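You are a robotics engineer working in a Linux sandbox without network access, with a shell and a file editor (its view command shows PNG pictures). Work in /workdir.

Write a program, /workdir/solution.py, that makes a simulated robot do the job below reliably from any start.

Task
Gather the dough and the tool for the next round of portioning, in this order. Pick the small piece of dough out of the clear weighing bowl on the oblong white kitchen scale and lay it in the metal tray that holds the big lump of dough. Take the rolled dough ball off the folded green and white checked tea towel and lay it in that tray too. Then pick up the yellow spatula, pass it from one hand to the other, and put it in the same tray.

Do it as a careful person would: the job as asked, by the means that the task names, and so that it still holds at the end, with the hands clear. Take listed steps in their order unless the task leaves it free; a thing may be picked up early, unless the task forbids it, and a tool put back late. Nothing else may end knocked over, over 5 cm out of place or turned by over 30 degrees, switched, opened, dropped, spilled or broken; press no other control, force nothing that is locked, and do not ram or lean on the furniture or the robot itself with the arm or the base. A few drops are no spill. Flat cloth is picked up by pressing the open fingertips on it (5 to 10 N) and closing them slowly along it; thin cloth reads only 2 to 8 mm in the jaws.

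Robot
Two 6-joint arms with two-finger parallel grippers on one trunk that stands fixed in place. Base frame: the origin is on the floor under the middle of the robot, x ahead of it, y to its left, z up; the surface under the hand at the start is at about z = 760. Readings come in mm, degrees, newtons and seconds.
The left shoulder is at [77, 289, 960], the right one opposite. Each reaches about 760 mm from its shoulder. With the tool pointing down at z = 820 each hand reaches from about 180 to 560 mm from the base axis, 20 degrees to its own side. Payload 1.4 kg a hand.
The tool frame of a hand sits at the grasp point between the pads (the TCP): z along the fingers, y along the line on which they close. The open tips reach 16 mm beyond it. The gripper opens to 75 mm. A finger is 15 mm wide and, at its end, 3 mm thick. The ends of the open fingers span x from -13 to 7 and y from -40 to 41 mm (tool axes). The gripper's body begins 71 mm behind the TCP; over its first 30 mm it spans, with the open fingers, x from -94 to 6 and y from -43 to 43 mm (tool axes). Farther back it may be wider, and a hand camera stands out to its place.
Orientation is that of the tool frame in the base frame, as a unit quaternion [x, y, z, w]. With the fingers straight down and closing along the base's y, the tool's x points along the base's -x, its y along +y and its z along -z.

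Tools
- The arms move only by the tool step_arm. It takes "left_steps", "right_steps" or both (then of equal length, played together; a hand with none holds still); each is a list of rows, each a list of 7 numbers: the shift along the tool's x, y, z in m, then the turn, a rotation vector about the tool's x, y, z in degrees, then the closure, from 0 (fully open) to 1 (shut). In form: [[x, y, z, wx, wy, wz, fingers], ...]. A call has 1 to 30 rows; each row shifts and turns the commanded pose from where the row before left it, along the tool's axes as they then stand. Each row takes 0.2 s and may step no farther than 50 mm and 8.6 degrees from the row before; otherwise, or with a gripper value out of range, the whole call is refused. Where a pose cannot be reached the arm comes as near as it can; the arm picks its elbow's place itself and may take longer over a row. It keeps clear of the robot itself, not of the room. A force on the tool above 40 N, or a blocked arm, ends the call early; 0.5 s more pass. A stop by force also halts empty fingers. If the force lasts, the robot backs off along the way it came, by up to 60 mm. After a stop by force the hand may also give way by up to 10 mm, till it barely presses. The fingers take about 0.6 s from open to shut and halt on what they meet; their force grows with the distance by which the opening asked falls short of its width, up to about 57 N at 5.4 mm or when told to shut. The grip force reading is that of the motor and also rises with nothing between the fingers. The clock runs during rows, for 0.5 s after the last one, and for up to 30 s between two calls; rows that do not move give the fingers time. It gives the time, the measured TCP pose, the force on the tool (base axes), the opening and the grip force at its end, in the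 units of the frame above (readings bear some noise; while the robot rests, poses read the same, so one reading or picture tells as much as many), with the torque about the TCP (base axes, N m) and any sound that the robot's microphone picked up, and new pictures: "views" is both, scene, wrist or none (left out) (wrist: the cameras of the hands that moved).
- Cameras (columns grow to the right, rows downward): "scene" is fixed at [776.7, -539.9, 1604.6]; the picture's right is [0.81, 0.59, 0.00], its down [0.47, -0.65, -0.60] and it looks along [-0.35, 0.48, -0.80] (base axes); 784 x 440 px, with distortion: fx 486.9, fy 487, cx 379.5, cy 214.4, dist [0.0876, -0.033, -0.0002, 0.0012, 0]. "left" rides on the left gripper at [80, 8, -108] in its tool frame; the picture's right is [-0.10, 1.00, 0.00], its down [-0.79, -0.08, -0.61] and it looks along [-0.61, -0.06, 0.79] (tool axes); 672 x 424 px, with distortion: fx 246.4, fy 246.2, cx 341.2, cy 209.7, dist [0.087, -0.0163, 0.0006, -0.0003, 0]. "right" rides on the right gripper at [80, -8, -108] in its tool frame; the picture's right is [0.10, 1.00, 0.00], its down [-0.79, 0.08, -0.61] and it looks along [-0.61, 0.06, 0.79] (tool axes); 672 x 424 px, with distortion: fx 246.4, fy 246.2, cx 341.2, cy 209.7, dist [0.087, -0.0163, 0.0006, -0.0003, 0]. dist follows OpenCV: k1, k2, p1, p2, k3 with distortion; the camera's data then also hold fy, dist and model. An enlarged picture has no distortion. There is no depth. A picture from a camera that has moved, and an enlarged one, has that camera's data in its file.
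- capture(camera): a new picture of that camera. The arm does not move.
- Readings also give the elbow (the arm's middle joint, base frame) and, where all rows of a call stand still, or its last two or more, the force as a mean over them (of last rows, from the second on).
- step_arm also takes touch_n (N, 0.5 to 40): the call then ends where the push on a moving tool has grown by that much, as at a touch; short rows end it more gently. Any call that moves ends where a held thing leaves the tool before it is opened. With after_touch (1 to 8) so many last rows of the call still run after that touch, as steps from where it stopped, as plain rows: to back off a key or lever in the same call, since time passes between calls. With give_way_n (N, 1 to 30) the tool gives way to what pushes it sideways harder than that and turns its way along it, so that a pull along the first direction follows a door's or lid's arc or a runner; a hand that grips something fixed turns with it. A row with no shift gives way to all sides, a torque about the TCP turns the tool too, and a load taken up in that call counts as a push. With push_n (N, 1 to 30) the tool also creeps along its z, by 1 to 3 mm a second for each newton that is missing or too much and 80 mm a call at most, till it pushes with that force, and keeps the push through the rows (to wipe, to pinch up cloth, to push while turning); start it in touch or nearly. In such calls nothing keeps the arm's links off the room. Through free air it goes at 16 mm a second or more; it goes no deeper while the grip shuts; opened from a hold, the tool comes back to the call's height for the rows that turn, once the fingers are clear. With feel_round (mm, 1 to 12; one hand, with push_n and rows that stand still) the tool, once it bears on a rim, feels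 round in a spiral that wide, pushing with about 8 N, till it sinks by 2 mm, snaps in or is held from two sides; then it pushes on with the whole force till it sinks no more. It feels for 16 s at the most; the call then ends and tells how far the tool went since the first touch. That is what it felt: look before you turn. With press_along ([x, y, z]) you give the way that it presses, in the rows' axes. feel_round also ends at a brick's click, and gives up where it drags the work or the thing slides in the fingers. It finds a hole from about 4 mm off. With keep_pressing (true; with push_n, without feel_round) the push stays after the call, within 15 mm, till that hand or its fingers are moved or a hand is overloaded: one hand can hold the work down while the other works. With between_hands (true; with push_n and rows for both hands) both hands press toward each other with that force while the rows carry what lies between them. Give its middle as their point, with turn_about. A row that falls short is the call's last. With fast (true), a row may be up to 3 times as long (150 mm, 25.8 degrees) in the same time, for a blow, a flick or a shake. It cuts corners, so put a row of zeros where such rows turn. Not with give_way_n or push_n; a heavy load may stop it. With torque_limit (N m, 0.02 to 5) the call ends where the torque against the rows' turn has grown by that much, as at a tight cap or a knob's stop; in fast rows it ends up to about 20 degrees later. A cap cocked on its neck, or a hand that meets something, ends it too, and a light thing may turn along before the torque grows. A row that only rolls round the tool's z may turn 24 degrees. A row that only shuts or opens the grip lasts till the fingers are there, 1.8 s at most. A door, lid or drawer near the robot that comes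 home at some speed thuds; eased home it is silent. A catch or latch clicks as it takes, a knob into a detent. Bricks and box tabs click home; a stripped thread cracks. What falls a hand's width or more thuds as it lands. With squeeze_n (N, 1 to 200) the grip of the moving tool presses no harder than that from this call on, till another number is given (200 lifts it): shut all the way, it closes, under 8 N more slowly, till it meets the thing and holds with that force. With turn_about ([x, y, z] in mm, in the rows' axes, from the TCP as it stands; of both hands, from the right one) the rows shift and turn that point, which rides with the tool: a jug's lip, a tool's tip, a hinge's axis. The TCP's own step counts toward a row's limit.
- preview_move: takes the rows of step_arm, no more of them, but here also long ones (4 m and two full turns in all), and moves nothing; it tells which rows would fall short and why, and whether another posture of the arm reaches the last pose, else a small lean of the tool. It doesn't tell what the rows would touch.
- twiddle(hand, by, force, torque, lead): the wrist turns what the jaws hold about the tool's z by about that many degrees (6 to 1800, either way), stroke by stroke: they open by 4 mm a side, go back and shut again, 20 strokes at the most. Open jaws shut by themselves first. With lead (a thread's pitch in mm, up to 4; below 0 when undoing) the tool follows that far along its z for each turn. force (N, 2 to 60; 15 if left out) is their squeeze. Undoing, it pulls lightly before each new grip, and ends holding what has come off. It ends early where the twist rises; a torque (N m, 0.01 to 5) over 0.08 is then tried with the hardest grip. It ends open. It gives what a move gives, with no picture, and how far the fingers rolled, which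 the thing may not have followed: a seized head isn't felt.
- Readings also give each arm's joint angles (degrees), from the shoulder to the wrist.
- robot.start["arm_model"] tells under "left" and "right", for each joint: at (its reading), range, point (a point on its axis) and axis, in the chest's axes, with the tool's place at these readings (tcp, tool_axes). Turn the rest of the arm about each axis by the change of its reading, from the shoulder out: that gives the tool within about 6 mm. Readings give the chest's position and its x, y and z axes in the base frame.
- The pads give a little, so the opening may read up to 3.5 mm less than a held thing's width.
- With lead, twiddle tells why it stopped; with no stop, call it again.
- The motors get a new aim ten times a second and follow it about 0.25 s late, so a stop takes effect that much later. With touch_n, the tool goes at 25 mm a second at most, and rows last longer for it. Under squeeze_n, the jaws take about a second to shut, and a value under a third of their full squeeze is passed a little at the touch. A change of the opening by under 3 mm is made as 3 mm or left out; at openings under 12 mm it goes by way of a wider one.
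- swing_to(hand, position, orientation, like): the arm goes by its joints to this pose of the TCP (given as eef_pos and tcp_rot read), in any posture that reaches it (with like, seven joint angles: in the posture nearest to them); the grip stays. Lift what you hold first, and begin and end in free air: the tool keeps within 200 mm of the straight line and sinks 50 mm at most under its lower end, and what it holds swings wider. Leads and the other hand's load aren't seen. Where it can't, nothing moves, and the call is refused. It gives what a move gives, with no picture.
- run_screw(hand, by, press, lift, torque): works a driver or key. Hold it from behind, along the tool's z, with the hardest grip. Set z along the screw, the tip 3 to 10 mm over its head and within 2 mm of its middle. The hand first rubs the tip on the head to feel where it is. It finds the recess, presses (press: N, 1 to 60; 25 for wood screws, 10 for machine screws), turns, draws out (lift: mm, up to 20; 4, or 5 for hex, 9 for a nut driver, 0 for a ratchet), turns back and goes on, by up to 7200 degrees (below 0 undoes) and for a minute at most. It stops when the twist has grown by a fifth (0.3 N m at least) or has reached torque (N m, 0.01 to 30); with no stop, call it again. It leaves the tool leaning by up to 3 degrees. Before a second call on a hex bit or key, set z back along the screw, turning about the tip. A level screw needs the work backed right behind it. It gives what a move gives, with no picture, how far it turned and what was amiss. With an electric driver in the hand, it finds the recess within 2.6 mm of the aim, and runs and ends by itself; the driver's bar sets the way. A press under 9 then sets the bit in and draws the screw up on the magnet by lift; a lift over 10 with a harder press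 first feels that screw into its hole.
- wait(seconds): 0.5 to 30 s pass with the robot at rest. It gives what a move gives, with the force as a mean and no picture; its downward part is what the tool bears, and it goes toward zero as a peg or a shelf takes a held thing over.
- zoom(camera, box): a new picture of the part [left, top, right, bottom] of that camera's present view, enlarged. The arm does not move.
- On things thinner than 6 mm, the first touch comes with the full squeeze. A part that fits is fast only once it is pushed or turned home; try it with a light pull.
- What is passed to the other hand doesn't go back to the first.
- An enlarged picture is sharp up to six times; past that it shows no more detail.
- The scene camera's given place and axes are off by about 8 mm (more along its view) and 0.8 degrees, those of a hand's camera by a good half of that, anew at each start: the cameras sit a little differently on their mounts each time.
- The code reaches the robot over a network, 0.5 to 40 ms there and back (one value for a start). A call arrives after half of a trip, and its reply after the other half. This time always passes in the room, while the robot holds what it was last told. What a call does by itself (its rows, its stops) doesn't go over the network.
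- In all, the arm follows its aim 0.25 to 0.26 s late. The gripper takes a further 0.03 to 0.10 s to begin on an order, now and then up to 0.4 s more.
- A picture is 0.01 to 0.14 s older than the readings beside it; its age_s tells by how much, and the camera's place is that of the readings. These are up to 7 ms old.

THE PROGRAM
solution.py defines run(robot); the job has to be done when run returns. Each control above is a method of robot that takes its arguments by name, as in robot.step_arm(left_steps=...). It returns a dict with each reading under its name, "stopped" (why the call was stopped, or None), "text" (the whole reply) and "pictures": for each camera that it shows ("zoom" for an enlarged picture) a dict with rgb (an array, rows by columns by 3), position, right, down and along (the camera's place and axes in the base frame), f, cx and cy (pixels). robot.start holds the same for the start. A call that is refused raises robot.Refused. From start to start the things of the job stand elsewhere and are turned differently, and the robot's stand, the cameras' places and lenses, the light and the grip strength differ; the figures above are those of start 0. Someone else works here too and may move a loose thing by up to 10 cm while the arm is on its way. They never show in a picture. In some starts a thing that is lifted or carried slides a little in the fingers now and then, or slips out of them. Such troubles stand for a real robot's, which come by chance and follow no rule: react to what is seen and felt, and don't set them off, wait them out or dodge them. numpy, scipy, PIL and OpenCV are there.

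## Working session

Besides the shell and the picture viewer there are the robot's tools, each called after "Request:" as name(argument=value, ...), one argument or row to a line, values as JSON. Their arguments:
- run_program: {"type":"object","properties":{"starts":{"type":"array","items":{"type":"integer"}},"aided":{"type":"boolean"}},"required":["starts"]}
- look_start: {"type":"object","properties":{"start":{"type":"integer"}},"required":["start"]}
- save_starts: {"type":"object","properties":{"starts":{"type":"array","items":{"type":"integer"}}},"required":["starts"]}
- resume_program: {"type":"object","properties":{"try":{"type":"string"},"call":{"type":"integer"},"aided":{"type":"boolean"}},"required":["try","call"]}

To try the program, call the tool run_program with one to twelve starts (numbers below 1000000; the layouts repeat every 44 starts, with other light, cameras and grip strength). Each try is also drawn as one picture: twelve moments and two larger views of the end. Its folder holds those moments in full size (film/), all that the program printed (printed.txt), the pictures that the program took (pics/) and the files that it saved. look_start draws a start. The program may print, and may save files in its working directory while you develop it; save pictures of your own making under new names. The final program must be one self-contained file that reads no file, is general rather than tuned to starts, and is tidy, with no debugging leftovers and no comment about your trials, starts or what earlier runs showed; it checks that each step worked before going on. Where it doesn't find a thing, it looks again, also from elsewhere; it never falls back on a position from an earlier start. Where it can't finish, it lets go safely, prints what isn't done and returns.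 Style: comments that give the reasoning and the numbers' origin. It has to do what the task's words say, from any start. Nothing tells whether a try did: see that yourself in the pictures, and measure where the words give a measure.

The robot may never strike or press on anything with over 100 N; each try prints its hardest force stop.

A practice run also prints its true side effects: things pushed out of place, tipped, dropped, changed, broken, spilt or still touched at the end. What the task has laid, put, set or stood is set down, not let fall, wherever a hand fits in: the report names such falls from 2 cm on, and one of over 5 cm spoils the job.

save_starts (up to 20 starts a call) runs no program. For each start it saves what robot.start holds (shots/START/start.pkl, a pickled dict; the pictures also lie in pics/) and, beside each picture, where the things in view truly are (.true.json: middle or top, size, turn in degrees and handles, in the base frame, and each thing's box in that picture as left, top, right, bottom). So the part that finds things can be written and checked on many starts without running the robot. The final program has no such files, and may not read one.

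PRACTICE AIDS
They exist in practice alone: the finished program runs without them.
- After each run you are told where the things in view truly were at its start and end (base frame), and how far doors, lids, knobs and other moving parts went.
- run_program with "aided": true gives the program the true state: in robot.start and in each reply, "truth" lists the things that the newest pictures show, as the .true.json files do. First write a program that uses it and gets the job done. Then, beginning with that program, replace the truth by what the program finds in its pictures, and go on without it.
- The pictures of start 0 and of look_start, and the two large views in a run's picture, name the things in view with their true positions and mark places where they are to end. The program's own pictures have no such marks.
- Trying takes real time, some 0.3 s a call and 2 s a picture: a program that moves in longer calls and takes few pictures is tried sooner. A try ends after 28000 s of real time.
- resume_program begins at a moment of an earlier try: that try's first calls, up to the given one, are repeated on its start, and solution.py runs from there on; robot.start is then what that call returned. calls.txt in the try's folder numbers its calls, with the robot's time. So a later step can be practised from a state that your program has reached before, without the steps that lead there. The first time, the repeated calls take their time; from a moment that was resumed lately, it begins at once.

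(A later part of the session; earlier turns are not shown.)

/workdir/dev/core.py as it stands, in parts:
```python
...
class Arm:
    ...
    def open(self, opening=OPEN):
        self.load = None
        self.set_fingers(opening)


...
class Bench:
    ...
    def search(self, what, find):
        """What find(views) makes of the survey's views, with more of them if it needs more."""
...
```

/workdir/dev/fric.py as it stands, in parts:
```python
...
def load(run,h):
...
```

```bash
cd /workdir; grep -v "step\|capture" runs/059_start325/log.txt | tail -32 | cut -c1-220; cat src/b_view.py
```

```text
[227] go       miss [1.5 0.5 0.2] (0.0s)
[229] go       miss [-1.9  0.2 -4.2] (0.0s)
[230] go       miss [ 0.6 -0.3 -1.2] (0.0s)
[230] travel right [ 223. -463. 1020.] tilt 0 q [-47.   0.  95.  82.  -4.   4.] miss [ 0.6 -0.3 -1.2] (0.0s)
[231] withdraw  (0.1s)
[232] look ('scene', 52, 43) (1.1s)
[232] fit bowl scene reach 100 -> [ 693.4 -360.7  111. ] 0.64 [('weighing bowl', [694.0, -373.0, 833.0], -69.0)] (0.9s)
[232] plan_stroke right [ 661.6 -473.7  860.3] tilt 44 q [-23.  58.  56.  22.  16. -23.] from [ 693.4 -360.7  111. ] to [ 722.2 -366.8   36. ] goal [ 722.2 -366.8   36. ] (0.1s)
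[233] go       miss [ 1.5 -3.1  1.7] (0.0s)
[233] travel right [ 650.3 -492.7  899.5] tilt 44 q [-25.  56.  50.  30.  17. -21.] miss [ 1.5 -3.1  1.7] (0.0s)
[235] go       miss [-2.5  1.  -1.3] (0.0s)
[235] settle right miss [-2.5  1.  -1.3] rot [0.3 0.3 0. ] (0.0s)
[237] look ('scene', 52, 43) (1.2s)
[237] fit bowl scene reach 30 -> [ 689.4 -365.7  111.5] 0.47 [('weighing bowl', [689.0, -376.0, 833.0], -68.0)] (0.1s)
[238] go       miss [-1.1 -2.5  0.4] (0.0s)
[239] go       miss [0.3 0.3 1.8] (0.0s)
[240] go       miss [-0.7 -0.1  0.9] (0.0s)
[241] go       miss [1.3 2.1 1.3] (0.0s)
[242] go       miss [1.9 1.6 1.8] (0.0s)
[243] go       miss [2.7 3.  1.3] (0.0s)
[244] go       miss [1.3 1.4 2.9] (0.0s)
[245] go       miss [0.3 0.4 2. ] (0.0s)
[246] look ('scene', 47, 36) (0.8s)
[246] fit bowl scene reach 30 -> [ 724.2 -362.8   37.5] 0.62 [('weighing bowl', [723.0, -375.0, 834.0], -143.0)] (0.2s)
[247] go       miss [1.4 3.2 0.6] (0.0s)
[249] go       miss [-1.9 -1.3 -2.5] (0.0s)
[250] go       miss [-0.9  0.   2. ] (0.0s)
[250] travel right [ 223. -463. 1020.] tilt 0 q [-47.   0.  95.  82.  -4.   4.] miss [-0.9  0.   2. ] (0.0s)
[252] look ('scene', 52, 43) (1.2s)
[252] fit bowl scene reach 100 -> [ 722.2 -366.8   36.5] 0.70 [('weighing bowl', [721.0, -379.0, 833.0], -144.0)] (0.8s)
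[252] withdraw  (0.0s)
[252] cpu 54.586522957

# ---------------------------------------------------------------- pictures

def white_of(rgb):
    """The camera's colour cast, from the bright, nearly grey pixels of table, floor and trays."""
    pixels = rgb.reshape(-1, 3).astype(np.float32)
    high, low = pixels.max(1), pixels.min(1)
    grey = pixels[(high > 80) & (high < 245) & (high - low < 0.22 * high)]
    return np.median(grey / grey.mean(1, keepdims=True), 0) if len(grey) else np.ones(3, "f")


def camera_pose(picture):
    axes = np.column_stack([picture["right"], picture["down"], picture["along"]])
    return np.array(picture["position"], float), Rotation.from_matrix(axes).as_matrix()


class View:
    """A picture sorted by colour, with its camera's name and pose and the arm's joints."""

    def __init__(self, camera, joints, picture, white):
        self.camera, self.joints, self.pose = camera, joints, camera_pose(picture)
        self.spots, self.paired = [], {}       # what may be a landmark, and which one it is
        self.f = picture["f"]
        self.lens = np.array([[self.f, 0, picture["cx"]],
                              [0, picture.get("fy") or self.f, picture["cy"]], [0, 0, 1]])
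        self.distortion = np.array(picture.get("dist", np.zeros(5)), float)
        rgb = cv2.GaussianBlur(picture["rgb"] / (255 * white), (0, 0), 0.7).astype(np.float32)
        self.grey = rgb.mean(2)
        self.hue, self.saturation, value = cv2.split(cv2.cvtColor(rgb, cv2.COLOR_RGB2HSV))
        # After white balance dough has a hue of 42-50, the spatula 56-62, the towel's checks
        # 120-135, and wood under 35. Dough has a saturation of 0.45 and its reflections half
        # of that. The others vary with glare, so they end where they lose a share of their own.
        lit = value > 0.13
        warmth = self.warmth = self.saturation * (lit & (self.hue > 35) & (self.hue < 70))
        lemon = cv2.GaussianBlur(warmth ** 2 * (self.hue - 53.5), (0, 0), 2) > 0
        self.dough = ndimage.binary_opening(~lemon & (warmth > 0.27), np.ones((3, 3)))
        self.yellow = lemon & (warmth > np.maximum(0.25, 0.55 * ndimage.maximum_filter(warmth, 7)))
        green = self.saturation * (lit & (abs(self.hue - 125) < 22))
        self.green = green > np.maximum(0.2, 0.7 * ndimage.maximum_filter(green, 15))
        self.hidden = np.ones_like(lit)        # the picture's border and what the hands cover
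        self.hidden[2:-2, 2:-2] = False
        self.veiled = np.zeros_like(lit)       # where the bowl's wall may be in the way

    def rays(self, pixels):
        """Unit rays in the camera's frame through pixels (column, row)."""
        flat = cv2.undistortPoints(np.reshape(pixels, (-1, 1, 2)).astype(float),
                                   self.lens, self.distortion)[:, 0]
        return unit(np.column_stack([flat, np.ones(len(flat))]))

    def on_level(self, rays, z):
        """Where rays meet the level z. Those that never do end far away."""
        rays = rays @ self.pose[1].T
        return self.pose[0] + rays * ((z - self.pose[0][2]) / np.minimum(rays[..., 2:], -0.01))

    def pixels(self, points):
        """Where points show. Those behind the camera come out far off the picture."""
        local = (points - self.pose[0]) @ self.pose[1]
        flat = local[..., :2] / np.maximum(local[..., 2:], 0.3 * abs(local[..., :2]).sum(
            -1, keepdims=True) + 1e-6)
        r2 = np.minimum((flat ** 2).sum(-1, keepdims=True), 3.0)
        flat = flat * (1 + self.distortion[0] * r2 + self.distortion[1] * r2 ** 2)
        return flat * self.lens.diagonal()[:2] + self.lens[:2, 2]

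    def sample(self, image, points, outside=0.0):
        """An image's values where points show."""
        columns, rows = np.moveaxis(self.pixels(points), -1, 0)
        return ndimage.map_coordinates(image.astype(np.float32), [rows, columns], order=1,
                                       cval=outside)

    def shows(self, points):
        return self.sample(self.hidden, points, outside=1.0) < 0.5

    def cover(self, mask, points):
        """Mark what a convex body covers."""
        points = points[(points - self.pose[0]) @ self.pose[1][:, 2] > 10]
        if len(points):
            hull = cv2.convexHull(self.pixels(points).astype("i"))
            cv2.fillConvexPoly(mask.view(np.uint8), hull, 1)
            cv2.polylines(mask.view(np.uint8), [hull], True, 1, thickness=3)

    def unveil(self, points):
        """Look for dough among points of the bowl, whose wall pales it and whose rim cuts it."""
        self.cover(self.veiled, points)
        pale = self.warmth > np.maximum(0.085, 0.5 * ndimage.maximum_filter(self.warmth, 5))
        pale = ndimage.binary_opening(pale & self.veiled & ~self.yellow, np.ones((3, 3)))
        self.dough = self.dough & ~self.veiled | ndimage.binary_closing(pale, np.ones((3, 3)), 6)


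class Spot:
    """Something seen in a picture: its kind and the ray through its middle."""

    def __init__(self, kind, view, ray):
        self.kind, self.view, self.ray = kind, view, ray
        self.radius, self.slimness, self.whole = 1.0, 1.0, True

    def at(self, level):
        return self.view.on_level(self.ray, level)

    def size(self, level):
        """The radius in mm that it has if it lies at that level."""
        return self.radius * np.linalg.norm(self.at(level) - self.view.pose[0])

    def miss(self, points):
        """By how much its ray misses points."""
        origin, rot = self.view.pose
        return np.linalg.norm(np.cross(points - origin, rot @ self.ray), axis=-1)


class Blob(Spot):
    """A patch of one colour, with its radius as an angle and its shape."""

    def __init__(self, kind, view, where, cutting):
        rays = view.rays(np.column_stack(where[::-1]))
        weight = rays[:, 2] ** 3                 # a pixel's solid angle, times f squared
        super().__init__(kind, view, unit(weight @ rays))
        self.radius = np.sqrt(weight.sum() / np.pi) / view.f
        off = rays - np.outer(rays @ self.ray, self.ray)
        spread, axes = np.linalg.eigh((off.T * weight) @ off / weight.sum())
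        short, long = 2 * np.sqrt(spread[1:] + 1e-9)     # the half axes of an ellipse like it
        self.slimness, self.focus = long / short, axes[:, 2] * np.sqrt(long ** 2 - short ** 2)
        self.cut = cutting[where].any()
        self.whole = self.radius ** 2 > 0.92 * short * long and not self.cut

    def spheroid(self, level):
        """Its shape as a spheroid that lies level: the short radius and the way to a focus."""
        near, far = self.view.on_level(self.ray + np.outer([-0.1, 0.1], self.focus), level)
        return self.size(level) / np.sqrt(self.slimness), 5 * (far - near)


def patches(mask, least):
    labels, _ = ndimage.label(mask)
    found = ndimage.value_indices(labels, ignore_value=0).values()
    return [where for where in found if len(where[0]) >= least]


def dough_blobs(view):
    """The patches of dough; the packets' yellows are redder, paler or stronger."""
    return [Blob("dough", view, where, view.hidden)
            for where in patches(ndimage.binary_fill_holes(view.dough), 30)
            if view.veiled[where].all() or 41 < np.median(view.hue[where]) < 51
            and 0.3 < np.median(view.saturation[where]) < 0.58]


def towel_checks(view):
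    """The towel's dark squares, about 20 mm wide."""
    cutting = view.hidden | ndimage.binary_dilation(view.dough | view.yellow, iterations=3)
    blobs = [Blob("check", view, where, cutting)
             for where in patches(ndimage.binary_opening(view.green), 20)]
    return [b for b in blobs if b.slimness < 2.2 and 6 < b.size(TOWEL) < 15]
```

```bash
cd /workdir; cat src/c_calib.py; sed -n 60,130p src/e_eyes.py
```

```text
# ---------------------------------------------------------------- calibration
# A hand lies some degrees and up to 20 mm from where it is read, and the cameras sit askew.
# A Kalman filter estimates these errors together with the places of landmarks (bits of dough,
# the towel's checks, the spatula's ends): every picture that shows some of them improves both.

GATE = 14.0                            # 99.9 % of the chi-square distribution in two dimensions

# Standard deviations. A camera's turn (3) and shift (3) on its mount come first in both.
SCENE_ERRORS = np.array([0.55] * 3 + [4.5, 4.5, 9.0])
ARM_ERRORS = np.array([0.35] * 3 + [3.0, 3.0, 7.0]
                      + [1.0, 1.0, 1.0, 3.5, 3.5, 3.5]      # joint offsets
                      + [0.0, 0.05, 0.2, 0.2, 0.0, 0.0]     # give, degrees per N m
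                      + [0.5, 0.5, 0.0, 10.0, 6.0, 6.0])    # turn and shift of the arm's base
MOUNT, OFFSETS, GIVE, BASE = slice(0, 6), slice(6, 12), slice(12, 18), slice(18, 24)
USUAL_GIVE = np.array([0.0, 0.04, 0.6, 0.25, 0.0, 0.0])
PLAY = np.array([0.13] * 3 + [0.5] * 3)        # how far the gears let a hand stray at one reading
# What the model leaves out, as a drift for each 100 degrees that the joints travel.
DRIFT = np.r_[np.zeros(6), [0.05] * 3, [0.2] * 3, np.zeros(9), [0.7] * 3]


def small_pose(errors):
    return errors[3:], Rotation.from_rotvec(errors[:3], degrees=True).as_matrix()


def bearings(rays):
    """Two numbers for a ray that stay close to angles in radians all over a wide picture."""
    return 2 * rays[..., :2] / (1 + rays[..., 2:])


def bearings_of(points, camera):
    return bearings(unit((points - camera[0]) @ camera[1]))


def pair_up(expected, cov, seen, rarity):
    """The likeliest pairing of expected bearings (n, 2; covariance cov) with seen ones (m, 2).

    Balls and checks lie in grids, so the nearest is often the wrong one. Each plausible first
    pair is therefore tried; it narrows down the others, which are then added, the best first.
    A pair scores its log odds against chance, to which rarity (n, m) adds what the spot is worth.
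    """
    n = len(expected)

    def gains(mean, cov, rarity):
        blocks = cov.reshape(n, 2, n, 2)[range(n), :, range(n)] + 1e-12 * np.eye(2)
        off = seen[None] - mean[:, None]
        chi2 = np.einsum("nmi,nij,nmj->nm", off, np.linalg.inv(blocks), off)
        odds = rarity - 0.5 * (chi2 + np.linalg.slogdet(2 * np.pi * blocks)[1][:, None])
        return np.where(chi2 < GATE, odds, -np.inf)

    first, pairings = gains(expected, cov, rarity), []
    for pair in map(tuple, np.argwhere(first > -np.inf)):
        mean, left, free, odds, score, pairs = expected, cov, rarity.copy(), first, 0.0, []
        best = (-np.inf, [])
        while odds[pair] > -np.inf:    # a poor pair may yet lead on to many good ones
            mark, spot = pair
            rows = slice(2 * mark, 2 * mark + 2)
            gain = left[:, rows] @ np.linalg.inv(left[rows, rows])
            mean = mean + (gain @ (seen[spot] - mean[mark])).reshape(n, 2)
            left = left - gain @ left[rows]
            free[mark], free[:, spot] = -np.inf, -np.inf
            score, pairs = score + odds[pair], pairs + [pair]
            best = max(best, (score, pairs))
            odds = gains(mean, left, free)
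            pair = np.unravel_index(odds.argmax(), odds.shape)
        pairings.append(best)
    best, pairs = max(pairings, default=(0.0, []))
    rival = max((score for score, others in pairings
                 if len(set(others) & set(pairs)) < len(others) / 2), default=0.0)
    return pairs if best > max(rival, 0.0) + 3 else []


def rarity_of(spot):
    """The log of the solid angle that a spot has to itself among those of its kind."""
    apart = [np.linalg.norm(other.ray - spot.ray) for other in spot.view.spots
             if other.kind == spot.kind and other is not spot]
    return 2 * np.log(min(apart + [0.5]))


def slopes(function, x):
    """The derivatives of a function's result by each entry of x, along a new last axis."""
    value = function(x)
    return np.stack([function(x + step) - value for step in 1e-3 * np.eye(len(x))], -1) / 1e-3


class Calibration:
    PARTS = {"scene": slice(0, 6), "left": slice(6, 30), "right": slice(30, 54)}
    MARKS = 54                         # where the landmarks' places begin in the state

    def __init__(self, start):
        self.state = np.zeros(self.MARKS)
        self.cov = np.diag(np.r_[SCENE_ERRORS, ARM_ERRORS, ARM_ERRORS] ** 2)
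        self.last_joints = {hand: joints_read(start, hand) for hand in SIDE}
        self.mount = {name: camera_pose(picture) for name, picture in start["pictures"].items()}
        for hand, q in self.last_joints.items():
            self.mount[hand] = chained(undone(forward_kinematics(hand, q)), self.mount[hand])
        self.kinds, self.sizes, self.blurs = [], [], []      # one entry for each landmark

    @property
    def marks(self):
        return self.state[self.MARKS:].reshape(-1, 3)

    def errors(self, name):
        return self.state[self.PARTS[name]]

    def doubt(self, hand):
        """How uncertain the wrist's offsets still are, in degrees."""
        return np.sqrt(self.cov.diagonal()[self.PARTS[hand]][OFFSETS][3:].max())

    @staticmethod
    def base_error(hand, errors):
        shift, rot = small_pose(errors[BASE])
        return shift + arm_base(hand) - rot @ arm_base(hand), rot

    @staticmethod
    def joint_error(q, errors):
        return errors[OFFSETS] + (USUAL_GIVE + errors[GIVE]) * gravity_torques(q)

    def true_pose(self, hand, q, errors=None):
        """Where the hand really is when its joints read q."""
        errors = self.errors(hand) if errors is None else errors
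        return chained(self.base_error(hand, errors),
                       forward_kinematics(hand, q + self.joint_error(q, errors)))

    def joints_for(self, hand, pose):
        """What the joints read when the hand is really at a pose (or at each of a stack)."""
        errors = self.errors(hand)
        true = inverse_kinematics(hand, chained(undone(self.base_error(hand, errors)), pose))
        return true - self.joint_error(true - self.joint_error(true, errors), errors)

    def mounted(self, name, errors=None):
        """A camera's pose on its hand, or the scene camera's in the room."""
        errors = self.errors(name) if errors is None else errors
        return chained(self.mount[name], small_pose(errors[MOUNT]))

    def camera(self, view, errors=None):
        if view.camera == "scene":
            return self.mounted("scene", errors)
        return chained(self.true_pose(view.camera, view.joints, errors),
                       self.mounted(view.camera, errors))

    def add_mark(self, spot, level, level_error):
        """Make a landmark of a spot whose level is known; sight() then has to pin it down."""
        self.state = np.r_[self.state, spot.at(level)]
        self.cov = np.pad(self.cov, (0, 3))
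        self.cov[-3:, -3:] = np.diag([50.0, 50.0, level_error]) ** 2
        self.kinds.append(spot.kind)
        self.sizes.append(spot.size(level))
        # The middle of a ball shows alike from all sides, that of other things within 1 mm.
        self.blurs.append(0.4 if spot.kind == "dough" and spot.slimness < 1.15 else 1.0)
        return len(self.kinds) - 1

    def forget(self, mark):
        self.kinds[mark] = None

    def plausible(self, jacobian, noise, surprise):
        cov = jacobian @ self.cov @ jacobian.T + noise
        return surprise @ np.linalg.solve(cov, surprise) < GATE * len(surprise) / 2

    def corrected(self, jacobian, noise, surprise):
        """The Kalman step: the new state and covariance."""
        cov = jacobian @ self.cov @ jacobian.T + noise
        gain = np.linalg.solve(cov, jacobian @ self.cov).T
        return self.state + gain @ surprise, self.cov - gain @ cov @ gain.T

    def expect(self, view, state):
        """The landmarks' bearings, linearised at a state: values, Jacobian and noise."""
        part, marks = self.PARTS[view.camera], state[self.MARKS:].reshape(-1, 3)
        camera, n = self.camera(view, state[part]), len(marks)
        by_errors = slopes(lambda e: bearings_of(marks, self.camera(view, e)).ravel(), state[part])
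        by_places = slopes(lambda shift: bearings_of(marks + shift, camera), np.zeros(3))
        jacobian = np.zeros((2 * n, len(state)))
        jacobian[:, part], jacobian[:, self.MARKS:] = by_errors, block_diag(*by_places)
        play = by_errors[:, MOUNT] * PLAY * (view.camera != "scene")
        blur = np.hypot(self.blurs / np.linalg.norm(marks - camera[0], axis=1), 0.4 / view.f)
        expected = bearings_of(marks, camera) + (jacobian @ (self.state - state)).reshape(n, 2)
        return expected, jacobian, play @ play.T + np.diag(np.repeat(blur, 2) ** 2)

    def sight(self, view, given=None):
        """Take in a view's spots, paired with landmarks as given or else as is likeliest."""
        spots = list(given.values()) if given else [s for s in view.spots if s.whole]
        if not spots or not self.kinds:
            return
        if view.camera != "scene":
            part = np.arange(self.MARKS)[self.PARTS[view.camera]]
            travel = np.linalg.norm(view.joints - self.last_joints[view.camera])
            self.cov[part, part] += DRIFT ** 2 * travel / 100
            self.last_joints[view.camera] = view.joints
        view.pose = self.camera(view)
        away = self.marks - view.pose[0]
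        sizes = np.outer(np.linalg.norm(away, axis=1), [s.radius for s in spots])
        allowed = np.array([[s.kind == kind and (kind != "dough" or 0.8 < size / own < 1.25)
                             for s, size in zip(spots, row)]
                            for kind, own, row in zip(self.kinds, self.sizes, sizes)])
        allowed &= (unit(away) @ view.pose[1][:, 2] > 0.3)[:, None]
        rarity = np.where(allowed, [rarity_of(spot) for spot in spots], -np.inf)
        seen, state = bearings(np.array([s.ray for s in spots])), self.state
        unsure = view.camera != "scene" and self.doubt(view.camera) > 2.5
        for _ in range(3 if unsure else 2):    # a hand's first picture may be 8 degrees off
            expected, jacobian, noise = self.expect(view, state)
            pairs = [(mark, i) for i, mark in enumerate(given)] if given else pair_up(
                expected, jacobian @ self.cov @ jacobian.T + noise, seen, rarity)
            # Until a hand's errors are known, balls and checks have to be five to be told
            # apart. The spatula's ends can't be mistaken, so they count three each.
            proof = sum(1 if spots[i].kind in ("dough", "check") else 3 for _, i in pairs)
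            if proof < (5 if unsure and not given else 1):
                return
            marks, which = np.array(pairs).T
            rows = (2 * marks[:, None] + [0, 1]).ravel()
            surprise = (seen[which] - expected[marks]).ravel()
            step = jacobian[rows], noise[np.ix_(rows, rows)], surprise
            if given and not self.plausible(*step):
                return
            state, cov = self.corrected(*step)
        self.state, self.cov = state, cov
        view.paired.update({mark: spots[i] for mark, i in pairs})
        view.pose = self.camera(view)

    def sight_own(self, hand, point, ray):
        """Take in the ray on which a hand's camera sees a point of that same hand."""
        def expected(errors):
            return bearings_of(point, self.mounted(hand, errors))

        jacobian = np.zeros((2, len(self.state)))
        jacobian[:, self.PARTS[hand]] = slopes(expected, self.errors(hand))
        noise = np.eye(2) * 0.003 ** 2         # three quarters of a pixel
        surprise = bearings(ray) - expected(self.errors(hand))
        if self.plausible(jacobian, noise, surprise):
            self.state, self.cov = self.corrected(jacobian, noise, surprise)

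        view = self.take(camera, veil=veil)
        self.calibration.sight(view)
        return view

    def refreshed(self, views):
        """Earlier views, placed by the calibration as it now stands."""
        for view in views:
            view.pose = self.calibration.camera(view)
        return views

    def learn(self, view):
        """Use a view of the undisturbed table, and make landmarks of what is new in it."""
        calibration = self.calibration
        view.pose = calibration.camera(view)
        rough = view.camera != "scene" and calibration.doubt(view.camera) > 2.5
        play = (5, 5, 20, 30, 30, 20) if rough else (1, 1, 20, 30, 30, 4)
        spatula = find_spatula(view, play=play)
        if spatula is not None and view.shows(placed(spatula, SPATULA_ENDS)).all():
            rays = unit((placed(spatula, SPATULA_ENDS) - view.pose[0]) @ view.pose[1])
            view.spots += [Spot(kind, view, ray) for kind, ray in zip(("blade", "ring"), rays)]
        calibration.sight(view)
        if view.camera != "scene" and len(view.paired) < 2:
            return
        new = {}
        for spot in view.spots:
            level = self.level_of(spot)
            known = calibration.marks[[kind == spot.kind for kind in calibration.kinds]]
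            if spot.whole and level and (spot.miss(known) > 16).all():
                new[calibration.add_mark(spot, *level)] = spot
        if new:
            calibration.sight(view, new)

    @staticmethod
    def level_of(spot):
        """A spot's level and the doubt in it, if its kind and surroundings tell them."""
        if spot.kind == "check":
            return TOWEL - 6, 2.0       # the cloth's middle lies lower than its folds
        if spot.kind != "dough":
            return SPATULA_LEVEL + SPATULA_ENDS[int(spot.kind == "ring"), 2], 0.8
        level = TRAY_FLOOR + DOUGH_MIDDLE
        if spot.slimness > 1.3 or not 11 < spot.size(level) < 16.5:
            return None
        if on_towel(spot):
            return TOWEL + DOUGH_MIDDLE, 1.5
        return (level, 1.0) if in_company(spot) else None

    def find_fingertips(self, views):
        """Fix the camera's place on its hand by the open fingers, which stay dark in all views."""
        view, hand = views[0], views[0].camera
        brightest = np.max([v.grey / np.percentile(v.grey, 85) for v in views], 0).clip(0, 0.7)
        for sign in (-1, 1):
            view.pose = self.calibration.mounted(hand)
            points = finger(OPEN, sign)
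            end = points[points[:, 2] > -12]
            tip = end[end[:, 2] > 5].mean(0)
            # The finger's end as it should look, drawn eight times as fine, and sought 24 px round.
            corner = view.pixels(tip).astype(int) - [14, 20]
            outline = cv2.convexHull(((view.pixels(end) - corner + 0.5) * 8).astype("i"))
            drawing = cv2.fillConvexPoly(np.ones((256, 224), np.float32), outline, 0)
            drawing = cv2.resize(drawing, (28, 32), interpolation=cv2.INTER_AREA)
            left, top = corner - 24
            window = brightest[top:top + 80, left:left + 76].astype(np.float32)
            match = cv2.matchTemplate(window, drawing, cv2.TM_CCOEFF_NORMED)
            _, likeness, _, best = cv2.minMaxLoc(ndimage.zoom(match, 193 / 49))
            if likeness > 0.8:
                seen = view.rays(view.pixels(tip) + np.array(best) / 4 - 24)[0]
                self.calibration.sight_own(hand, tip, seen)
        self.refreshed(views)
```

```bash
cd /workdir; cat src/d_find.py; cat dev/build.py
```

```text
# ---------------------------------------------------------------- the things and their shapes
# Sizes are measured from top-down pictures. A thing that lies level has a "lie": x, y and yaw.

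def level_pose(lie, z):
    return np.array([lie[0], lie[1], z]), turn(Z, lie[2])


def own_plane(lie, points):
    """The x and y of points in a level thing's own frame."""
    return ((points[..., :2] - lie[:2]) @ turn(Z, lie[2])[:2, :2]).T


# The spatula's frame: the origin in the middle of its length, x toward the ring, z up.
SPATULA_LEVEL = TABLE + 3.5            # the handle is 7 thick and 11.6 wide
SPATULA_ENDS = np.array([[-91.5, 0, -2.0], [77.5, 0, 0]])     # blade's tip, ring's middle
SPATULA = np.vstack([block((-91, -17), (-20, 20), (-3.5, 0)),         # blade
                     block((-17, 65), (-6, 6), (-3.5, 3.5)),          # handle
                     block((65, 91), (-12, 12), (-3.5, 3.5))])        # ring


def off_spatula(origin, rays):
    """By how much rays from one origin (all in the spatula's frame) miss it; below 0 they hit."""
    def crossing(z):
        return (origin + rays * (z - origin[2]) / rays[:, 2:]).T[:2]

    def off_box(x, y, start, end, half_width, corner):
        x, y = abs(x - (start + end) / 2) - (end - start) / 2 + corner, abs(y) - half_width + corner
        return np.hypot(x.clip(0), y.clip(0)) + np.maximum(x, y).clip(None, 0) - corner

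    misses = []
    for face in (-1, 1):
        x, y = crossing(-2 + 1.3 * face)
        misses.append(off_box(x, y, -91.5, -16.5, 20, np.where(x < -55, 15, 5)))
        misses.append(off_box(*crossing(3.5 * face), -41, 66, 5.8, 0))
        x, y = crossing(1.5 * face)
        misses.append(abs(np.hypot(x - 77.5, y) - 10.4) - 3.1)
    return np.min(misses, 0)


def yellow_outline(view, keep):
    """Rays through the edge of the yellow patches, where keep(rays) holds and nothing cuts them."""
    edge = view.yellow & ~ndimage.binary_erosion(view.yellow)
    rows, columns = np.nonzero(edge & ~ndimage.binary_dilation(view.hidden, iterations=2))
    if not len(rows):
        return np.zeros((0, 3))
    rays = view.rays(np.column_stack([columns, rows]))
    rays = rays[keep(rays)]
    return rays[::len(rays) // 400 + 1]


def fit_spatula(view, rays, guess, play, nudge=0 * X):
    """Fit the spatula to an outline, near a guess and within play (3 turns, 3 shifts).

    The search begins a nudge away from the guess. Returns the pose and the share of the outline
    that it explains.
    """
    def misses(x):
        origin, rot = chained(undone(chained(guess, small_pose(x[:6] * play))), view.pose)
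        pixel = np.linalg.norm(origin) / view.f
        return off_spatula(origin, rays @ rot.T) / pixel + 0.7 + 0.25 * x[6]

    def weighed(x, width):
        # The edges of things in front of it fall inside the outline, so big misses count little.
        # Neighbouring pixels err alike, so each counts as a third.
        miss = misses(x)
        return np.r_[np.sign(miss) * width * np.sqrt(np.log1p((miss / width) ** 2)) / 3, x]

    x = np.r_[0 * X, nudge / play[3:], 0]      # the last is by how much blur has fattened it
    for width in (6.0, 1.0):
        x = least_squares(weighed, x, args=(width,), max_nfev=25, ftol=1e-4).x
    return chained(guess, small_pose(x[:6] * play)), np.mean(abs(misses(x)) < 2)


def follow_spatula(view, guess, play):
    """The spatula's pose near a guess, or None if the view doesn't bear that out."""
    origin, rot = chained(undone(guess), view.pose)
    rays = yellow_outline(view, lambda r: off_spatula(origin, r @ rot.T) < 30)
    if len(rays) < 60:
        return None
    # If the guess is off by half the handle's width, the fit may cling to the wrong edge.
    fits = []
    for nudge in (0 * X, 8 * Y, -8 * Y, 8 * X, -8 * X):
        fits.append(fit_spatula(view, rays, guess, play, nudge))
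        if fits[-1][1] > 0.9:
            break
    pose, share = max(fits, key=lambda fit: fit[1])
    return pose if share > 0.7 else None


def find_spatula(view, level=SPATULA_LEVEL, play=(1, 1, 20, 30, 30, 3)):
    """The pose of the spatula, lying about level, or None."""
    labels, _ = ndimage.label(ndimage.binary_dilation(view.yellow, iterations=2))
    found = ndimage.value_indices(labels * view.yellow, ignore_value=0).values()
    for rows, columns in sorted(found, key=lambda patch: -len(patch[0]))[:2]:
        points = view.on_level(view.rays(np.column_stack([columns, rows])), level)
        middle = points.mean(0)
        axis = np.linalg.svd(points - middle, full_matrices=False)[2][0]
        along = (points - middle) @ axis
        rays = yellow_outline(view, lambda r: np.linalg.norm(
            view.on_level(r, level) - middle, axis=1) < 170)
        if len(rays) < 50 or not 70 < np.ptp(along) < 260:
            continue
        # Either end may be the blade, and either may be hidden.
        guesses = [(middle + axis * (end - 91 * np.sign(end)),
                    turn(Z, atan2(axis[1], axis[0]) + flip)) for flip in (0, 180)
                   for end in (along.min(), along.max())[:1 if np.ptp(along) > 170 else 2]]
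        pose, share = max((fit_spatula(view, rays, guess, play) for guess in guesses),
                          key=lambda fit: fit[1])
        if share > 0.75:
            return pose
    return None


class Rim:
    """The outline of a tray's or bowl's rim: a superellipse of some power at some level."""

    def __init__(self, half_length, half_width, power, level):
        self.half, self.power, self.level = np.array([half_length, half_width]), power, level
        angles = np.arange(0, 360, 2.5)
        points = np.array([cos(angles), sin(angles)])
        self.points = (points / self.share(*points)).T
        dx, dy = (np.roll(self.points, 1, 0) - np.roll(self.points, -1, 0)).T
        self.normals = atan2(dx, -dy)
        self.period = 90 if half_length == half_width else 180

    def share(self, x, y):
        """How far out points of its own plane lie: 0 in the middle, 1 at the rim."""
        return (abs(x / self.half[0]) ** self.power
                + abs(y / self.half[1]) ** self.power) ** (1 / self.power)

    def edges(self, views, around, reach):
        """A top-down map (1 mm) of the edges at the rim's level: e ** (2i * their direction)."""
        x, y = np.meshgrid(*[np.arange(-reach, reach + 1.0)] * 2, indexing="ij")
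        points = np.stack([x + around[0], y + around[1], 0 * x + self.level], -1)
        total, count = 0, 0
        for view in views:
            image = np.log(view.sample(view.grey, points) + 0.1)
            gx, gy = (ndimage.gaussian_filter(image, 1.0, order=o) for o in ((1, 0), (0, 1)))
            edge = ndimage.gaussian_filter((gx + 1j * gy) ** 2, 1.3)
            # Faint edges count nearly as much as strong ones; 1 % of brightness per mm is half.
            shown = ndimage.binary_erosion(view.shows(points), iterations=3)
            total, count = total + shown * edge / (abs(edge) + 0.01 ** 2), count + shown
        return total / np.maximum(count, 1)

    def fit(self, views, inside, reach):
        """The lie within reach of a point at which most of the rim shows, and a score up to 1."""
        span = int(reach + np.linalg.norm(self.points, axis=1).max()) + 15
        edges = self.edges(views, inside, span)

        def best(image, shifts, yaws):
            scores = []
            for yaw in yaws:
                points = self.points @ turn(Z, yaw)[:2, :2].T
                x, y = np.rint(shifts.T[:, :, None] + points.T[:, None] + span).astype(int)
                agreement = (image[x, y] * np.exp(-2j * np.radians(self.normals + yaw))).real
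                scores.append((agreement * abs(agreement) ** 2).mean(1))
            scores = np.array(scores)
            return [(scores[i, j], shifts[j], yaws[i]) for i, j in enumerate(scores.argmax(1))]

        def square(half, step):
            return np.column_stack(combinations(*[np.arange(-half, half + 0.1, step)] * 2))

        blurred = ndimage.gaussian_filter(edges, 1.5)
        rough = best(blurred, square(reach, 4), range(0, self.period, 3))
        fine = [fit for _, shift, yaw in sorted(rough, key=lambda fit: -fit[0])[:6]
                for fit in best(edges, shift + square(4, 1), yaw + np.arange(-1.5, 2, 0.5))]
        score, shift, yaw = max(fine, key=lambda fit: fit[0])
        return np.r_[inside[:2] + shift, yaw], score

    def follow(self, views, lie, reach):
        """Fit it near a lie. Of the yaws that look alike, this gives the nearest."""
        found, score = self.fit(views, lie, reach)
        found[2] -= self.period * round((found[2] - lie[2]) / self.period)
        return found, score


TRAY = Rim(144.0, 144.0, 30, TABLE + 27)
BOWL = Rim(124.0, 90.5, 2.8, TABLE + 104)

import glob,sys
txt=''.join(open(f).read() for f in sorted(glob.glob('/workdir/src/*.py')))
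open('/workdir/dev/core.py','w').write(txt)
if len(sys.argv)>1:
    open('/workdir/solution.py','w').write(txt+(open('/workdir/dev/wrap.py').read() if sys.argv[1]=='dev' else ''))
```

```bash
cd /workdir; cat dev/t_griplog.py; python dev/t_griplog.py '058*' | cut -c1-220
```

```text
import re,sys,glob
# every dough grip: widths, presses, outcome of the lift, and later loss
for d in sorted(sum([glob.glob(f'/workdir/runs/{p}') for p in sys.argv[1:]],[])):
    L=open(d+'/log.txt').read().split('\n'); cur=None; name=''; rad=''
    for i,l in enumerate(L):
        m=re.search(r'spot the (\w+ \w+)',l)
        if m: name=m.group(1)[:5]
        m=re.search(r'plan_dough_grip \S+ \w+ .*tilt (\d+).* radius (\S+).* open (\d+)',l)
        if m: rad='tilt %s r %s o %s'%m.groups()
        if 'presses' in l and cur is None:
            ws=[]; k=i-1
            while ' step ' in L[k] and ' 4 rows' in L[k]: ws.insert(0,re.search(r' w (\S+) gf (\S+)',L[k]).group(1)); k-=1
            cur=[d.split('/')[-1],l.split()[0],name,rad,*ws]
        if cur:
            if 'presses' in l: cur.append('P'+l.split()[2][0]+':'+l.split()[3])
            elif 'follow_grip' in l:
                w=next(re.search(r' w (\S+)',x).group(1) for x in L[i::-1] if ' step ' in x)
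                cur.append('F'+l.split()[2][0]+':'+w)
            elif 'withdraw' in l or 'deliver' in l: print(*cur,'OK' if 'deliver' in l else 'LOST'); cur=None
058_start288 [47] piece tilt 30 r 12.0 o 38 26.1 21.8 16.4 PT:16.4 FT:16.4 FT:16.4 FT:16.4 OK
058_start288 [91] dough tilt 0 r 13.9 o 42 30.0 25.0 22.2 PT:22.2 FT:22.2 FT:22.2 FT:22.2 OK
058_start300 [47] piece tilt 33 r 12.3 o 39 27.1 22.0 18.9 PT:18.9 FT:18.9 FT:18.9 FT:18.9 OK
058_start300 [90] dough tilt 0 r 14.0 o 42 29.9 25.7 20.2 PT:20.2 FT:20.2 FT:20.0 FT:20.0 OK
058_start301 [46] piece tilt 30 r 12.0 o 38 26.0 22.1 17.2 PT:17.2 FT:17.2 FT:17.2 FT:17.2 OK
058_start301 [90] dough tilt 0 r 14.0 o 42 29.9 26.0 22.1 PT:22.1 FT:22.1 FT:22.1 FT:22.1 OK
058_start302 [50] piece tilt 33 r 12.0 o 38 25.9 22.0 17.8 PT:17.8 FT:17.8 FF:17.8 LOST
058_start302 [86] piece tilt 24 r 12.4 o 39 26.9 22.0 18.2 14.3 PT:14.3 FT:14.3 FT:14.3 FT:14.3 OK
058_start302 [131] dough tilt 0 r 13.6 o 41 29.0 24.8 21.0 PT:21.0 FT:21.0 FT:21.0 FT:21.0 OK
058_start303 [52] piece tilt 6 r 12.1 o 38 26.0 22.0 18.0 PT:18.0 FT:18.0 FT:18.0 FT:18.0 OK
058_start303 [90] dough tilt 27 r 14.0 o 42 30.1 26.2 26.2 PT:26.2 FT:26.2 FT:22.2 FT:22.2 OK
058_start313 [87] piece tilt 42 r 12.3 o 40 26.7 22.6 18.6 PT:18.6 FT:18.6 FT:18.6 FT:18.6 OK
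058_start313 [126] dough tilt 30 r 13.5 o 41 29.4 24.8 24.8 PT:24.8 FT:24.8 LOST
058_start315 [82] piece tilt 27 r 11.9 o 49 32.6 28.6 23.8 20.0 PT:20.0 FT:20.0 FT:19.8 FT:19.8 OK
058_start315 [121] dough tilt 6 r 13.7 o 42 30.1 25.0 19.4 PT:19.4 FT:19.4 FF:22.3 LOST
058_start315 [157] dough tilt 6 r 13.2 o 40 28.1 23.9 19.1 15.3 PT:15.3 FT:15.3 FT:15.1 FT:15.1 OK
058_start324 [56] piece tilt 6 r 12.3 o 39 26.9 22.1 18.2 PT:18.2 FT:18.2 FT:17.9 FT:17.9 OK
058_start324 [96] dough tilt 12 r 14.0 o 42 30.1 26.0 23.2 PT:23.2 FT:23.2 FF:20.2 LOST
058_start324 [131] dough tilt 12 r 12.6 o 39 27.1 22.3 18.4 PT:18.4 FT:18.4 FT:18.2 FT:18.2 OK
058_start325 [67] piece tilt 39 r 12.2 o 39 26.9 22.1 18.0 PT:18.0 FT:18.0 FT:18.0 FT:18.0 OK
058_start325 [106] dough tilt 0 r 13.7 o 41 29.0 25.0 19.4 PT:19.4 FT:19.4 FF:19.2 LOST
058_start325 [140] dough tilt 0 r 11.6 o 37 24.0 19.2 15.1 PT:15.1 FT:15.1 FT:15.1 FT:15.1 OK
058_start333 [65] piece tilt 36 r 12.5 o 39 26.9 23.1 17.7 PT:17.7 FT:17.7 FT:17.3 FT:17.3 OK
058_start333 [110] dough tilt 21 r 13.8 o 42 29.9 25.2 22.1 PF:22.1 PT:16.3 FT:16.3 FT:16.3 FT:16.3 OK
058_start340 [81] piece tilt 45 r 12.4 o 39 26.9 22.0 17.8 PT:17.8 FT:17.8 FT:17.8 FT:17.8 OK
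058_start340 [118] dough tilt 30 r 13.8 o 42 30.1 24.8 21.0 PT:21.0 FT:21.0 FT:21.0 FT:21.0 OK
058_start342 [49] piece tilt 6 r 12.0 o 38 25.9 22.0 18.2 PT:18.2 FT:18.2 FT:18.2 FT:18.2 OK
058_start342 [93] dough tilt 24 r 14.5 o 43 31.1 26.9 21.0 PT:21.0 FT:21.0 FF:20.6 LOST
058_start342 [128] dough tilt 24 r 13.5 o 41 29.7 25.5 20.6 16.8 PT:16.8 FT:16.8 FT:16.8 FT:16.8 OK
```

```bash
cd /workdir; for a in "058_start315 108 132" "058_start324 84 106" "058_start325 94 116" "058_start342 82 104"; do set -- $a; echo == $1; grep -h "^\[" runs/$1/log.txt | awk -v a=$2 -v b=$3 -F'[][]' '$2>=a && $2<=b' | grep -v "capture\|plan_dough_place\|(moved)\| go " | cut -c1-170; done
```

```text
== 058_start315
[108]    step l 4 rows -> [454.5   1.1 896.5] F [ 1.6 -1.3  1.2] w 41.9 gf 0.2 
[110] spot the dough ball left True mark 0 used True [477.6 -33.6 786. ] err [-2.4 -3.6  0. ] size 14.1 slim 1.10 (0.0s)
[111]    step l 10 rows -> [464.8  -8.3 856.3] F [-4.6  3.9 -0.1] w 41.9 gf 0.1 
[113] spot the dough ball left True mark 0 used True [477.6 -33.6 786. ] err [-2.4 -3.6  0. ] size 14.1 slim 1.10 (0.0s)
[114]    step l 10 rows -> [474.  -16.2 820. ] F [-4.8  5.2  0.4] w 41.9 gf 0.1 
[116] spot the dough ball left True mark 0 used True [477.6 -33.7 786. ] err [-2.4 -3.7  0. ] size 14.1 slim 1.09 (0.0s)
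[117]    step l 11 rows -> [482. -21. 792.] F [-4.1  3.1  1.4] w 41.9 gf 0.0 
[117] settle left miss [ 0.8 -0.2  0.5] rot [-0.  -0.2 -0.1] (0.0s)
[118]    step l 4 rows -> [481.7 -20.6 791.9] F [-3.8  4.1  1.6] w 30.1 gf 0.1 
[119]    step l 4 rows -> [482.4 -20.6 791.9] F [-5.2  3.9  1.6] w 25.0 gf 0.1 
[120]    step l 4 rows -> [482.4 -20.6 792. ] F [-5.9  5.4  1. ] w 19.4 gf 0.1 
[121] presses True 19.4 (0.0s)
[123] follow_grip True [ 0.5 -0.  10.8] err [-2.3 -5.2 -1.1] (0.1s)
[124]    step l 12 rows -> [469.6 -11.3 837.9] F [ 7.7 -6.2  0.6] w 22.3 gf 0.3 
[126] follow_grip False [ 0.5 -0.  10.8] err [-10.6  -0.9  45.3] (0.1s)
[127]    step l 4 rows -> [470.2 -11.4 837.3] F [ 4.3 -3.3  0.3] w 36.4 gf 0.0 
[128]    step l 8 rows -> [468.6 -14.  862.8] F [ 6.7 -6.2 -0.7] w 36.4 gf 0.0 
[129]    step l 30 rows -> [393.7 369.2 956. ] F [4.6 1.3 0.5] w 36.4 gf 0.1 
[130]    step l 21 rows -> [ 231.8  457.  1015.6] F [2.5 1.6 2. ] w 36.4 gf 0.0 
[130] travel left [ 223.  463. 1020.] tilt 0 q [44.  4. 92. 87. -1.  4.] miss [ 0.5  0.9 -3. ] (0.0s)
[131]    step l 4 rows -> [ 231.6  456.9 1016. ] F [2.4 2.1 0.3] w 75.1 gf 0.1 
[131] withdraw  (0.1s)
== 058_start324
[84] spot the dough ball right True mark 36 used True [ 140.4 -461.8  785.6] err [-1.6  5.2 -0.4] size 14.1 slim 1.07 (0.0s)
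[85]    step r 9 rows -> [ 139.9 -474.5  818.5] F [-1.2  0.   2.2] w 42.1 gf 0.1 
[87] spot the dough ball right True mark 36 used True [ 140.5 -461.7  786.2] err [-1.5  5.3  0.2] size 14.1 slim 1.10 (0.0s)
[88]    step r 10 rows -> [ 140.  -473.5  793.1] F [-1.6  0.8  4.7] w 42.1 gf 0.1 
[89]    step r 4 rows -> [ 140.4 -475.   793.4] F [-0.8  2.2  4. ] w 42.1 gf 0.0 
[90]    step r 4 rows -> [ 141.2 -474.5  793. ] F [ 0.1 -2.   5.7] w 42.1 gf 0.0 
[90] settle right miss [0.5 0.2 1.6] rot [ 0.1 -0.   0.1] (0.0s)
[91]    step r 4 rows -> [ 141.3 -474.3  793.4] F [ 0.5 -2.3  1. ] w 42.1 gf 0.0 
[92]    step r 4 rows -> [ 141.6 -474.7  793.4] F [-0.2 -3.3  0.8] w 30.1 gf 0.3 
[93]    step r 4 rows -> [ 141.9 -474.8  793.5] F [-0.3 -0.3 -0.4] w 26.0 gf 0.1 
[94]    step r 4 rows -> [ 141.8 -475.1  793.5] F [ 1.7 -1.  -0.9] w 23.2 gf 0.8 
[96] presses True 23.2 (0.0s)
[98] follow_grip True [ 0.7  0.  12.9] err [ 0.4  3.8 -0.2] (0.1s)
[99]    step r 18 rows -> [ 145.9 -476.5  867.8] F [ 0.   0.8 -0.8] w 20.2 gf 0.1 
[101] follow_grip False [ 0.7  0.  12.9] err [ 1.8  4.4 72.8] (0.1s)
[102]    step r 4 rows -> [ 146.  -476.5  867.9] F [ 0.2 -0.6 -1.2] w 36.1 gf 0.0 
[103]    step r 8 rows -> [ 150.  -479.4  893.1] F [-0.4 -0.3 -1.9] w 36.1 gf 0.0 
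[104]    step r 10 rows -> [ 222.3 -473.2 1017.3] F [-2.7  1.9 -3. ] w 36.1 gf 0.1 
[104] travel right [ 223. -463. 1020.] tilt 0 q [-47.   1.  94.  83.   1.   2.] miss [-1.3 -0.6 -1.9] (0.0s)
[105]    step r 4 rows -> [ 222.2 -473.6 1017.3] F [-0.4 -0.3  0.3] w 75.0 gf 0.0 
[105] withdraw  (0.0s)
== 058_start325
[94]    step r 11 rows -> [ 476.2 -226.3  861. ] F [-0.6  0.7  0.5] w 42.0 gf 0.1 
[96] spot the dough ball right True mark 7 used True [ 481.4 -219.9  786.2] err [ 1.4 10.1  0.2] size 13.7 slim 1.08 (0.0s)
[97]    step r 9 rows -> [ 479.7 -225.   826.9] F [-0.7  0.   1.6] w 42.0 gf 0.0 
[99] spot the dough ball right True mark 7 used True [ 481.5 -219.8  786.2] err [ 1.5 10.2  0.2] size 13.5 slim 1.10 (0.0s)
[100]    step r 11 rows -> [ 479.6 -224.8  796.7] F [-1.7 -0.5  1.4] w 42.0 gf 0.0 
[101]    step r 4 rows -> [ 482.  -223.6  796.2] F [-0.9 -1.  -0.1] w 42.0 gf 0.0 
[101] settle right miss [ 0.7  0.2 -1.3] rot [-0.1 -0.3 -0.3] (0.0s)
[102]    step r 4 rows -> [ 482.4 -223.7  796.2] F [-1.8 -0.2  0.1] w 29.0 gf 0.1 
[103]    step r 4 rows -> [ 483.1 -223.5  796.1] F [ 0.8 -0.8 -0.2] w 25.0 gf 0.1 
[104]    step r 4 rows -> [ 483.8 -224.   796.8] F [ 4.7  2.2 -0.6] w 19.4 gf 0.3 
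[106] presses True 19.4 (0.0s)
[108] follow_grip True [1.2 0.  8.5] err [ 2.3 10.7 -0. ] (0.1s)
[109]    step r 12 rows -> [ 481.4 -225.9  842.9] F [ 1.5  0.2 -2.3] w 19.2 gf 0.0 
[111] follow_grip False [1.2 0.  8.5] err [ 0.1  9.4 46.2] (0.1s)
[112]    step r 4 rows -> [ 481.6 -226.1  843.1] F [ 2.   0.1 -1.5] w 36.0 gf 0.0 
[113]    step r 8 rows -> [ 481.7 -225.9  868.9] F [-0.3 -0.4 -2.8] w 36.0 gf 0.0 
[114]    step r 22 rows -> [ 209.4 -483.5 1019.3] F [ 3.1 -2.   1.5] w 36.0 gf 0.0 
[114] travel right [ 223. -463. 1020.] tilt 0 q [-47.  -0.  95.  82.  -4.   4.] miss [-1.5 -0.6 -1.1] (0.0s)
[115]    step r 4 rows -> [ 209.6 -483.2 1019.4] F [ 1.7 -2.7  1.8] w 74.9 gf 0.1 
[115] withdraw  (0.1s)
== 058_start342
[82] spot the dough ball right True mark 40 used True [ 174.4 -429.4  785.4] err [-2.6  1.6 -0.6] size 14.2 slim 1.12 (0.0s)
[83]    step r 10 rows -> [ 169.  -441.4  791.8] F [-0.1  1.3  3.6] w 42.0 gf 0.4 
[84]    step r 5 rows -> [ 169.6 -441.3  791.7] F [-0.5  2.2  4.3] w 42.0 gf 0.1 
[85]    step r 5 rows -> [ 168.8 -441.2  791.6] F [ 4.  -2.4  6.3] w 42.0 gf 0.1 
[85] settle right miss [-2.2  2.8  3.3] rot [ 0.7  0.3 -0. ] (0.0s)
[86]    step r 4 rows -> [ 169.  -441.   791.9] F [ 2.9 -2.4  3.4] w 42.0 gf 0.1 
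[87]    step r 4 rows -> [ 169.1 -440.9  792.1] F [ 2.5 -2.   1.2] w 42.0 gf 0.1 
[88]    step r 4 rows -> [ 170.  -441.6  791.5] F [ 2.1 -2.1  0.5] w 31.1 gf 0.0 
[89]    step r 4 rows -> [ 170.2 -441.6  791.3] F [ 2.  -1.2  1.4] w 26.9 gf 0.0 
[90]    step r 4 rows -> [ 168.6 -441.8  791.4] F [ 4.4 -4.3 -1.4] w 21.0 gf 0.0 
[93] presses True 21.0 (0.0s)
[95] follow_grip True [-2.7  0.  13.8] err [-1.1  1.7 -1.3] (0.1s)
[96]    step r 18 rows -> [ 169.8 -443.3  863.1] F [ 2.  -3.3 -1.9] w 20.6 gf 0.0 
[98] follow_grip False [-2.7  0.  13.8] err [-2.2  1.9 69.9] (0.1s)
[99]    step r 4 rows -> [ 170.3 -443.   863.1] F [-0.2 -1.4 -1.6] w 35.7 gf 0.0 
[100]    step r 8 rows -> [ 178.5 -448.5  885.5] F [-0.9  0.1 -1.7] w 35.7 gf 0.1 
[101]    step r 10 rows -> [ 219.6 -475.6 1018.5] F [-0.9 -0.5 -1.2] w 35.7 gf 0.1 
[101] travel right [ 223. -463. 1020.] tilt 0 q [-47.  -0.  96.  82.  -1.   2.] miss [ 0.1  0.3 -0.7] (0.0s)
[102]    step r 4 rows -> [ 219.4 -475.6 1019.2] F [ 0.   0.1 -2.1] w 74.9 gf 0.1 
[102] withdraw  (0.0s)
```

```bash
cd /workdir; cat > /tmp/gs.py <<'E'
import re,sys,glob,pickle,numpy as np
np.set_printoptions(precision=1,suppress=True,linewidth=200)
out=[]
for d in sorted(sum([glob.glob(f'/workdir/runs/{p}*') for p in sys.argv[1:]],[])):
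    try: L=open(d+'/log.txt').read().split('\n'); rec=pickle.load(open(d+'/rec.pkl','rb'))
    except: continue
    cur=None; name=''; first={}
    for i,l in enumerate(L):
        m=re.search(r'spot the (\w+ \w+)',l)
        if m and 'spatula' not in l: name=m.group(1)[:5]
        if 'presses' in l and (cur is None or not cur['f']):
            c=int(re.match(r'\[(\d+)',l).group(1))
            while rec[c][0]!='step_arm': c-=1
            k=rec[c][1]; h='left' if 'left_steps' in k else 'right'
            cur=dict(run=d.split('/')[-1],c=c,name=name,target=75*(1-k[h+'_steps'][-1][6]),w=rec[c][2][h+'_gripper_width'],f=[],z=None,n=first.get(name,0))
        if cur and 'follow_grip' in l:
            cur['f'].append('True' in l)
            if cur['z'] is None: cur['z']=float(re.search(r'\[([^\[]*?)\] err',l).group(1).split()[2]) if 'err' in l else np.nan
        if cur and ('withdraw' in l or 'deliver' in l):
            cur['ok']='deliver' in l; out.append(cur); first[cur['name']]=1; cur=None
for name in ('dough','piece'):
    o=[c for c in out if c['name']==name and c['n']==0]
    print(name,len(o),sum(not c['ok'] for c in o))
    for c in o:
        if not c['ok']: print('   ',c['run'],c['c'],'target %.1f w %.1f z %s'%(c['target'],c['w'],c['z']),c['f'])
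    a=np.array([[c['w']-c['target'],c['z'] or np.nan,c['ok']] for c in o],float)
    for lo,hi in [(-9,-1.5),(-1.5,-.7),(-.7,.7),(.7,9)]:
        m=(a[:,0]>=lo)&(a[:,0]<hi); print('  over',lo,hi,m.sum(),(a[m,2]==0).sum())
    for lo,hi in [(0,9),(9,10.5),(10.5,12),(12,13),(13,20)]:
        m=(a[:,1]>=lo)&(a[:,1]<hi); print('  z',lo,hi,m.sum(),(a[m,2]==0).sum())
E
python /tmp/gs.py 047 048 049 054 055 058
```

```text
dough 68 15
    047_start72 103 target 23.8 w 24.1 z 9.6 [True, False]
    047_start78 93 target 21.5 w 22.8 z 13.1 [False]
    048_start122 92 target 21.0 w 22.0 z 13.1 [True, True, False]
    048_start171 88 target 23.9 w 24.4 z 9.1 [True, False]
    048_start210 97 target 24.6 w 25.1 z 13.9 [False, False]
    049_start265 82 target 21.2 w 19.4 z 8.1 [True, False]
    049_start271 119 target 21.8 w 21.2 z 10.6 [True, False]
    049_start274 100 target 21.8 w 25.1 z 9.6 [True]
    055_start289 104 target 21.2 w 19.4 z 12.0 [True, False]
    055_start291 87 target 21.4 w 19.1 z 9.2 [True, False]
    058_start313 125 target 21.0 w 24.8 z 11.6 [True]
    058_start315 120 target 21.5 w 19.4 z 10.8 [True, False]
    058_start324 94 target 22.1 w 23.2 z 12.9 [True, False]
    058_start325 104 target 21.3 w 19.4 z 8.5 [True, False]
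    058_start342 90 target 23.0 w 21.0 z 13.8 [True, False]
  over -9 -1.5 14 6
  over -1.5 -0.7 4 0
  over -0.7 0.7 42 4
  over 0.7 9 8 5
  z 0 9 8 2
  z 9 10.5 38 4
  z 10.5 12 12 3
  z 12 13 4 2
  z 13 20 6 4
piece 68 9
    047_start78 48 target 19.8 w 23.1 z 12.5 [True]
    048_start104 54 target 20.2 w 18.2 z 9.4 [True, False]
    048_start148 54 target 20.0 w 20.2 z 9.1 [True]
    048_start78 54 target 19.9 w 20.1 z 11.6 [True]
    054_start280 80 target 9.4 w 10.6 z 11.1 [True]
    055_start288 52 target 14.6 w 12.9 z 12.4 [True, True]
    055_start290 43 target 19.2 w 17.2 z 12.6 [True, False]
    055_start299 70 target 15.2 w 14.3 z 12.6 [True, False]
    058_start302 43 target 18.0 w 17.8 z 18.6 [True, False]
  over -9 -1.5 9 3
  over -1.5 -0.7 10 1
  over -0.7 0.7 47 3
  over 0.7 9 2 2
  z 0 9 1 0
  z 9 10.5 8 2
  z 10.5 12 23 2
  z 12 13 23 4
  z 13 20 13 1
```

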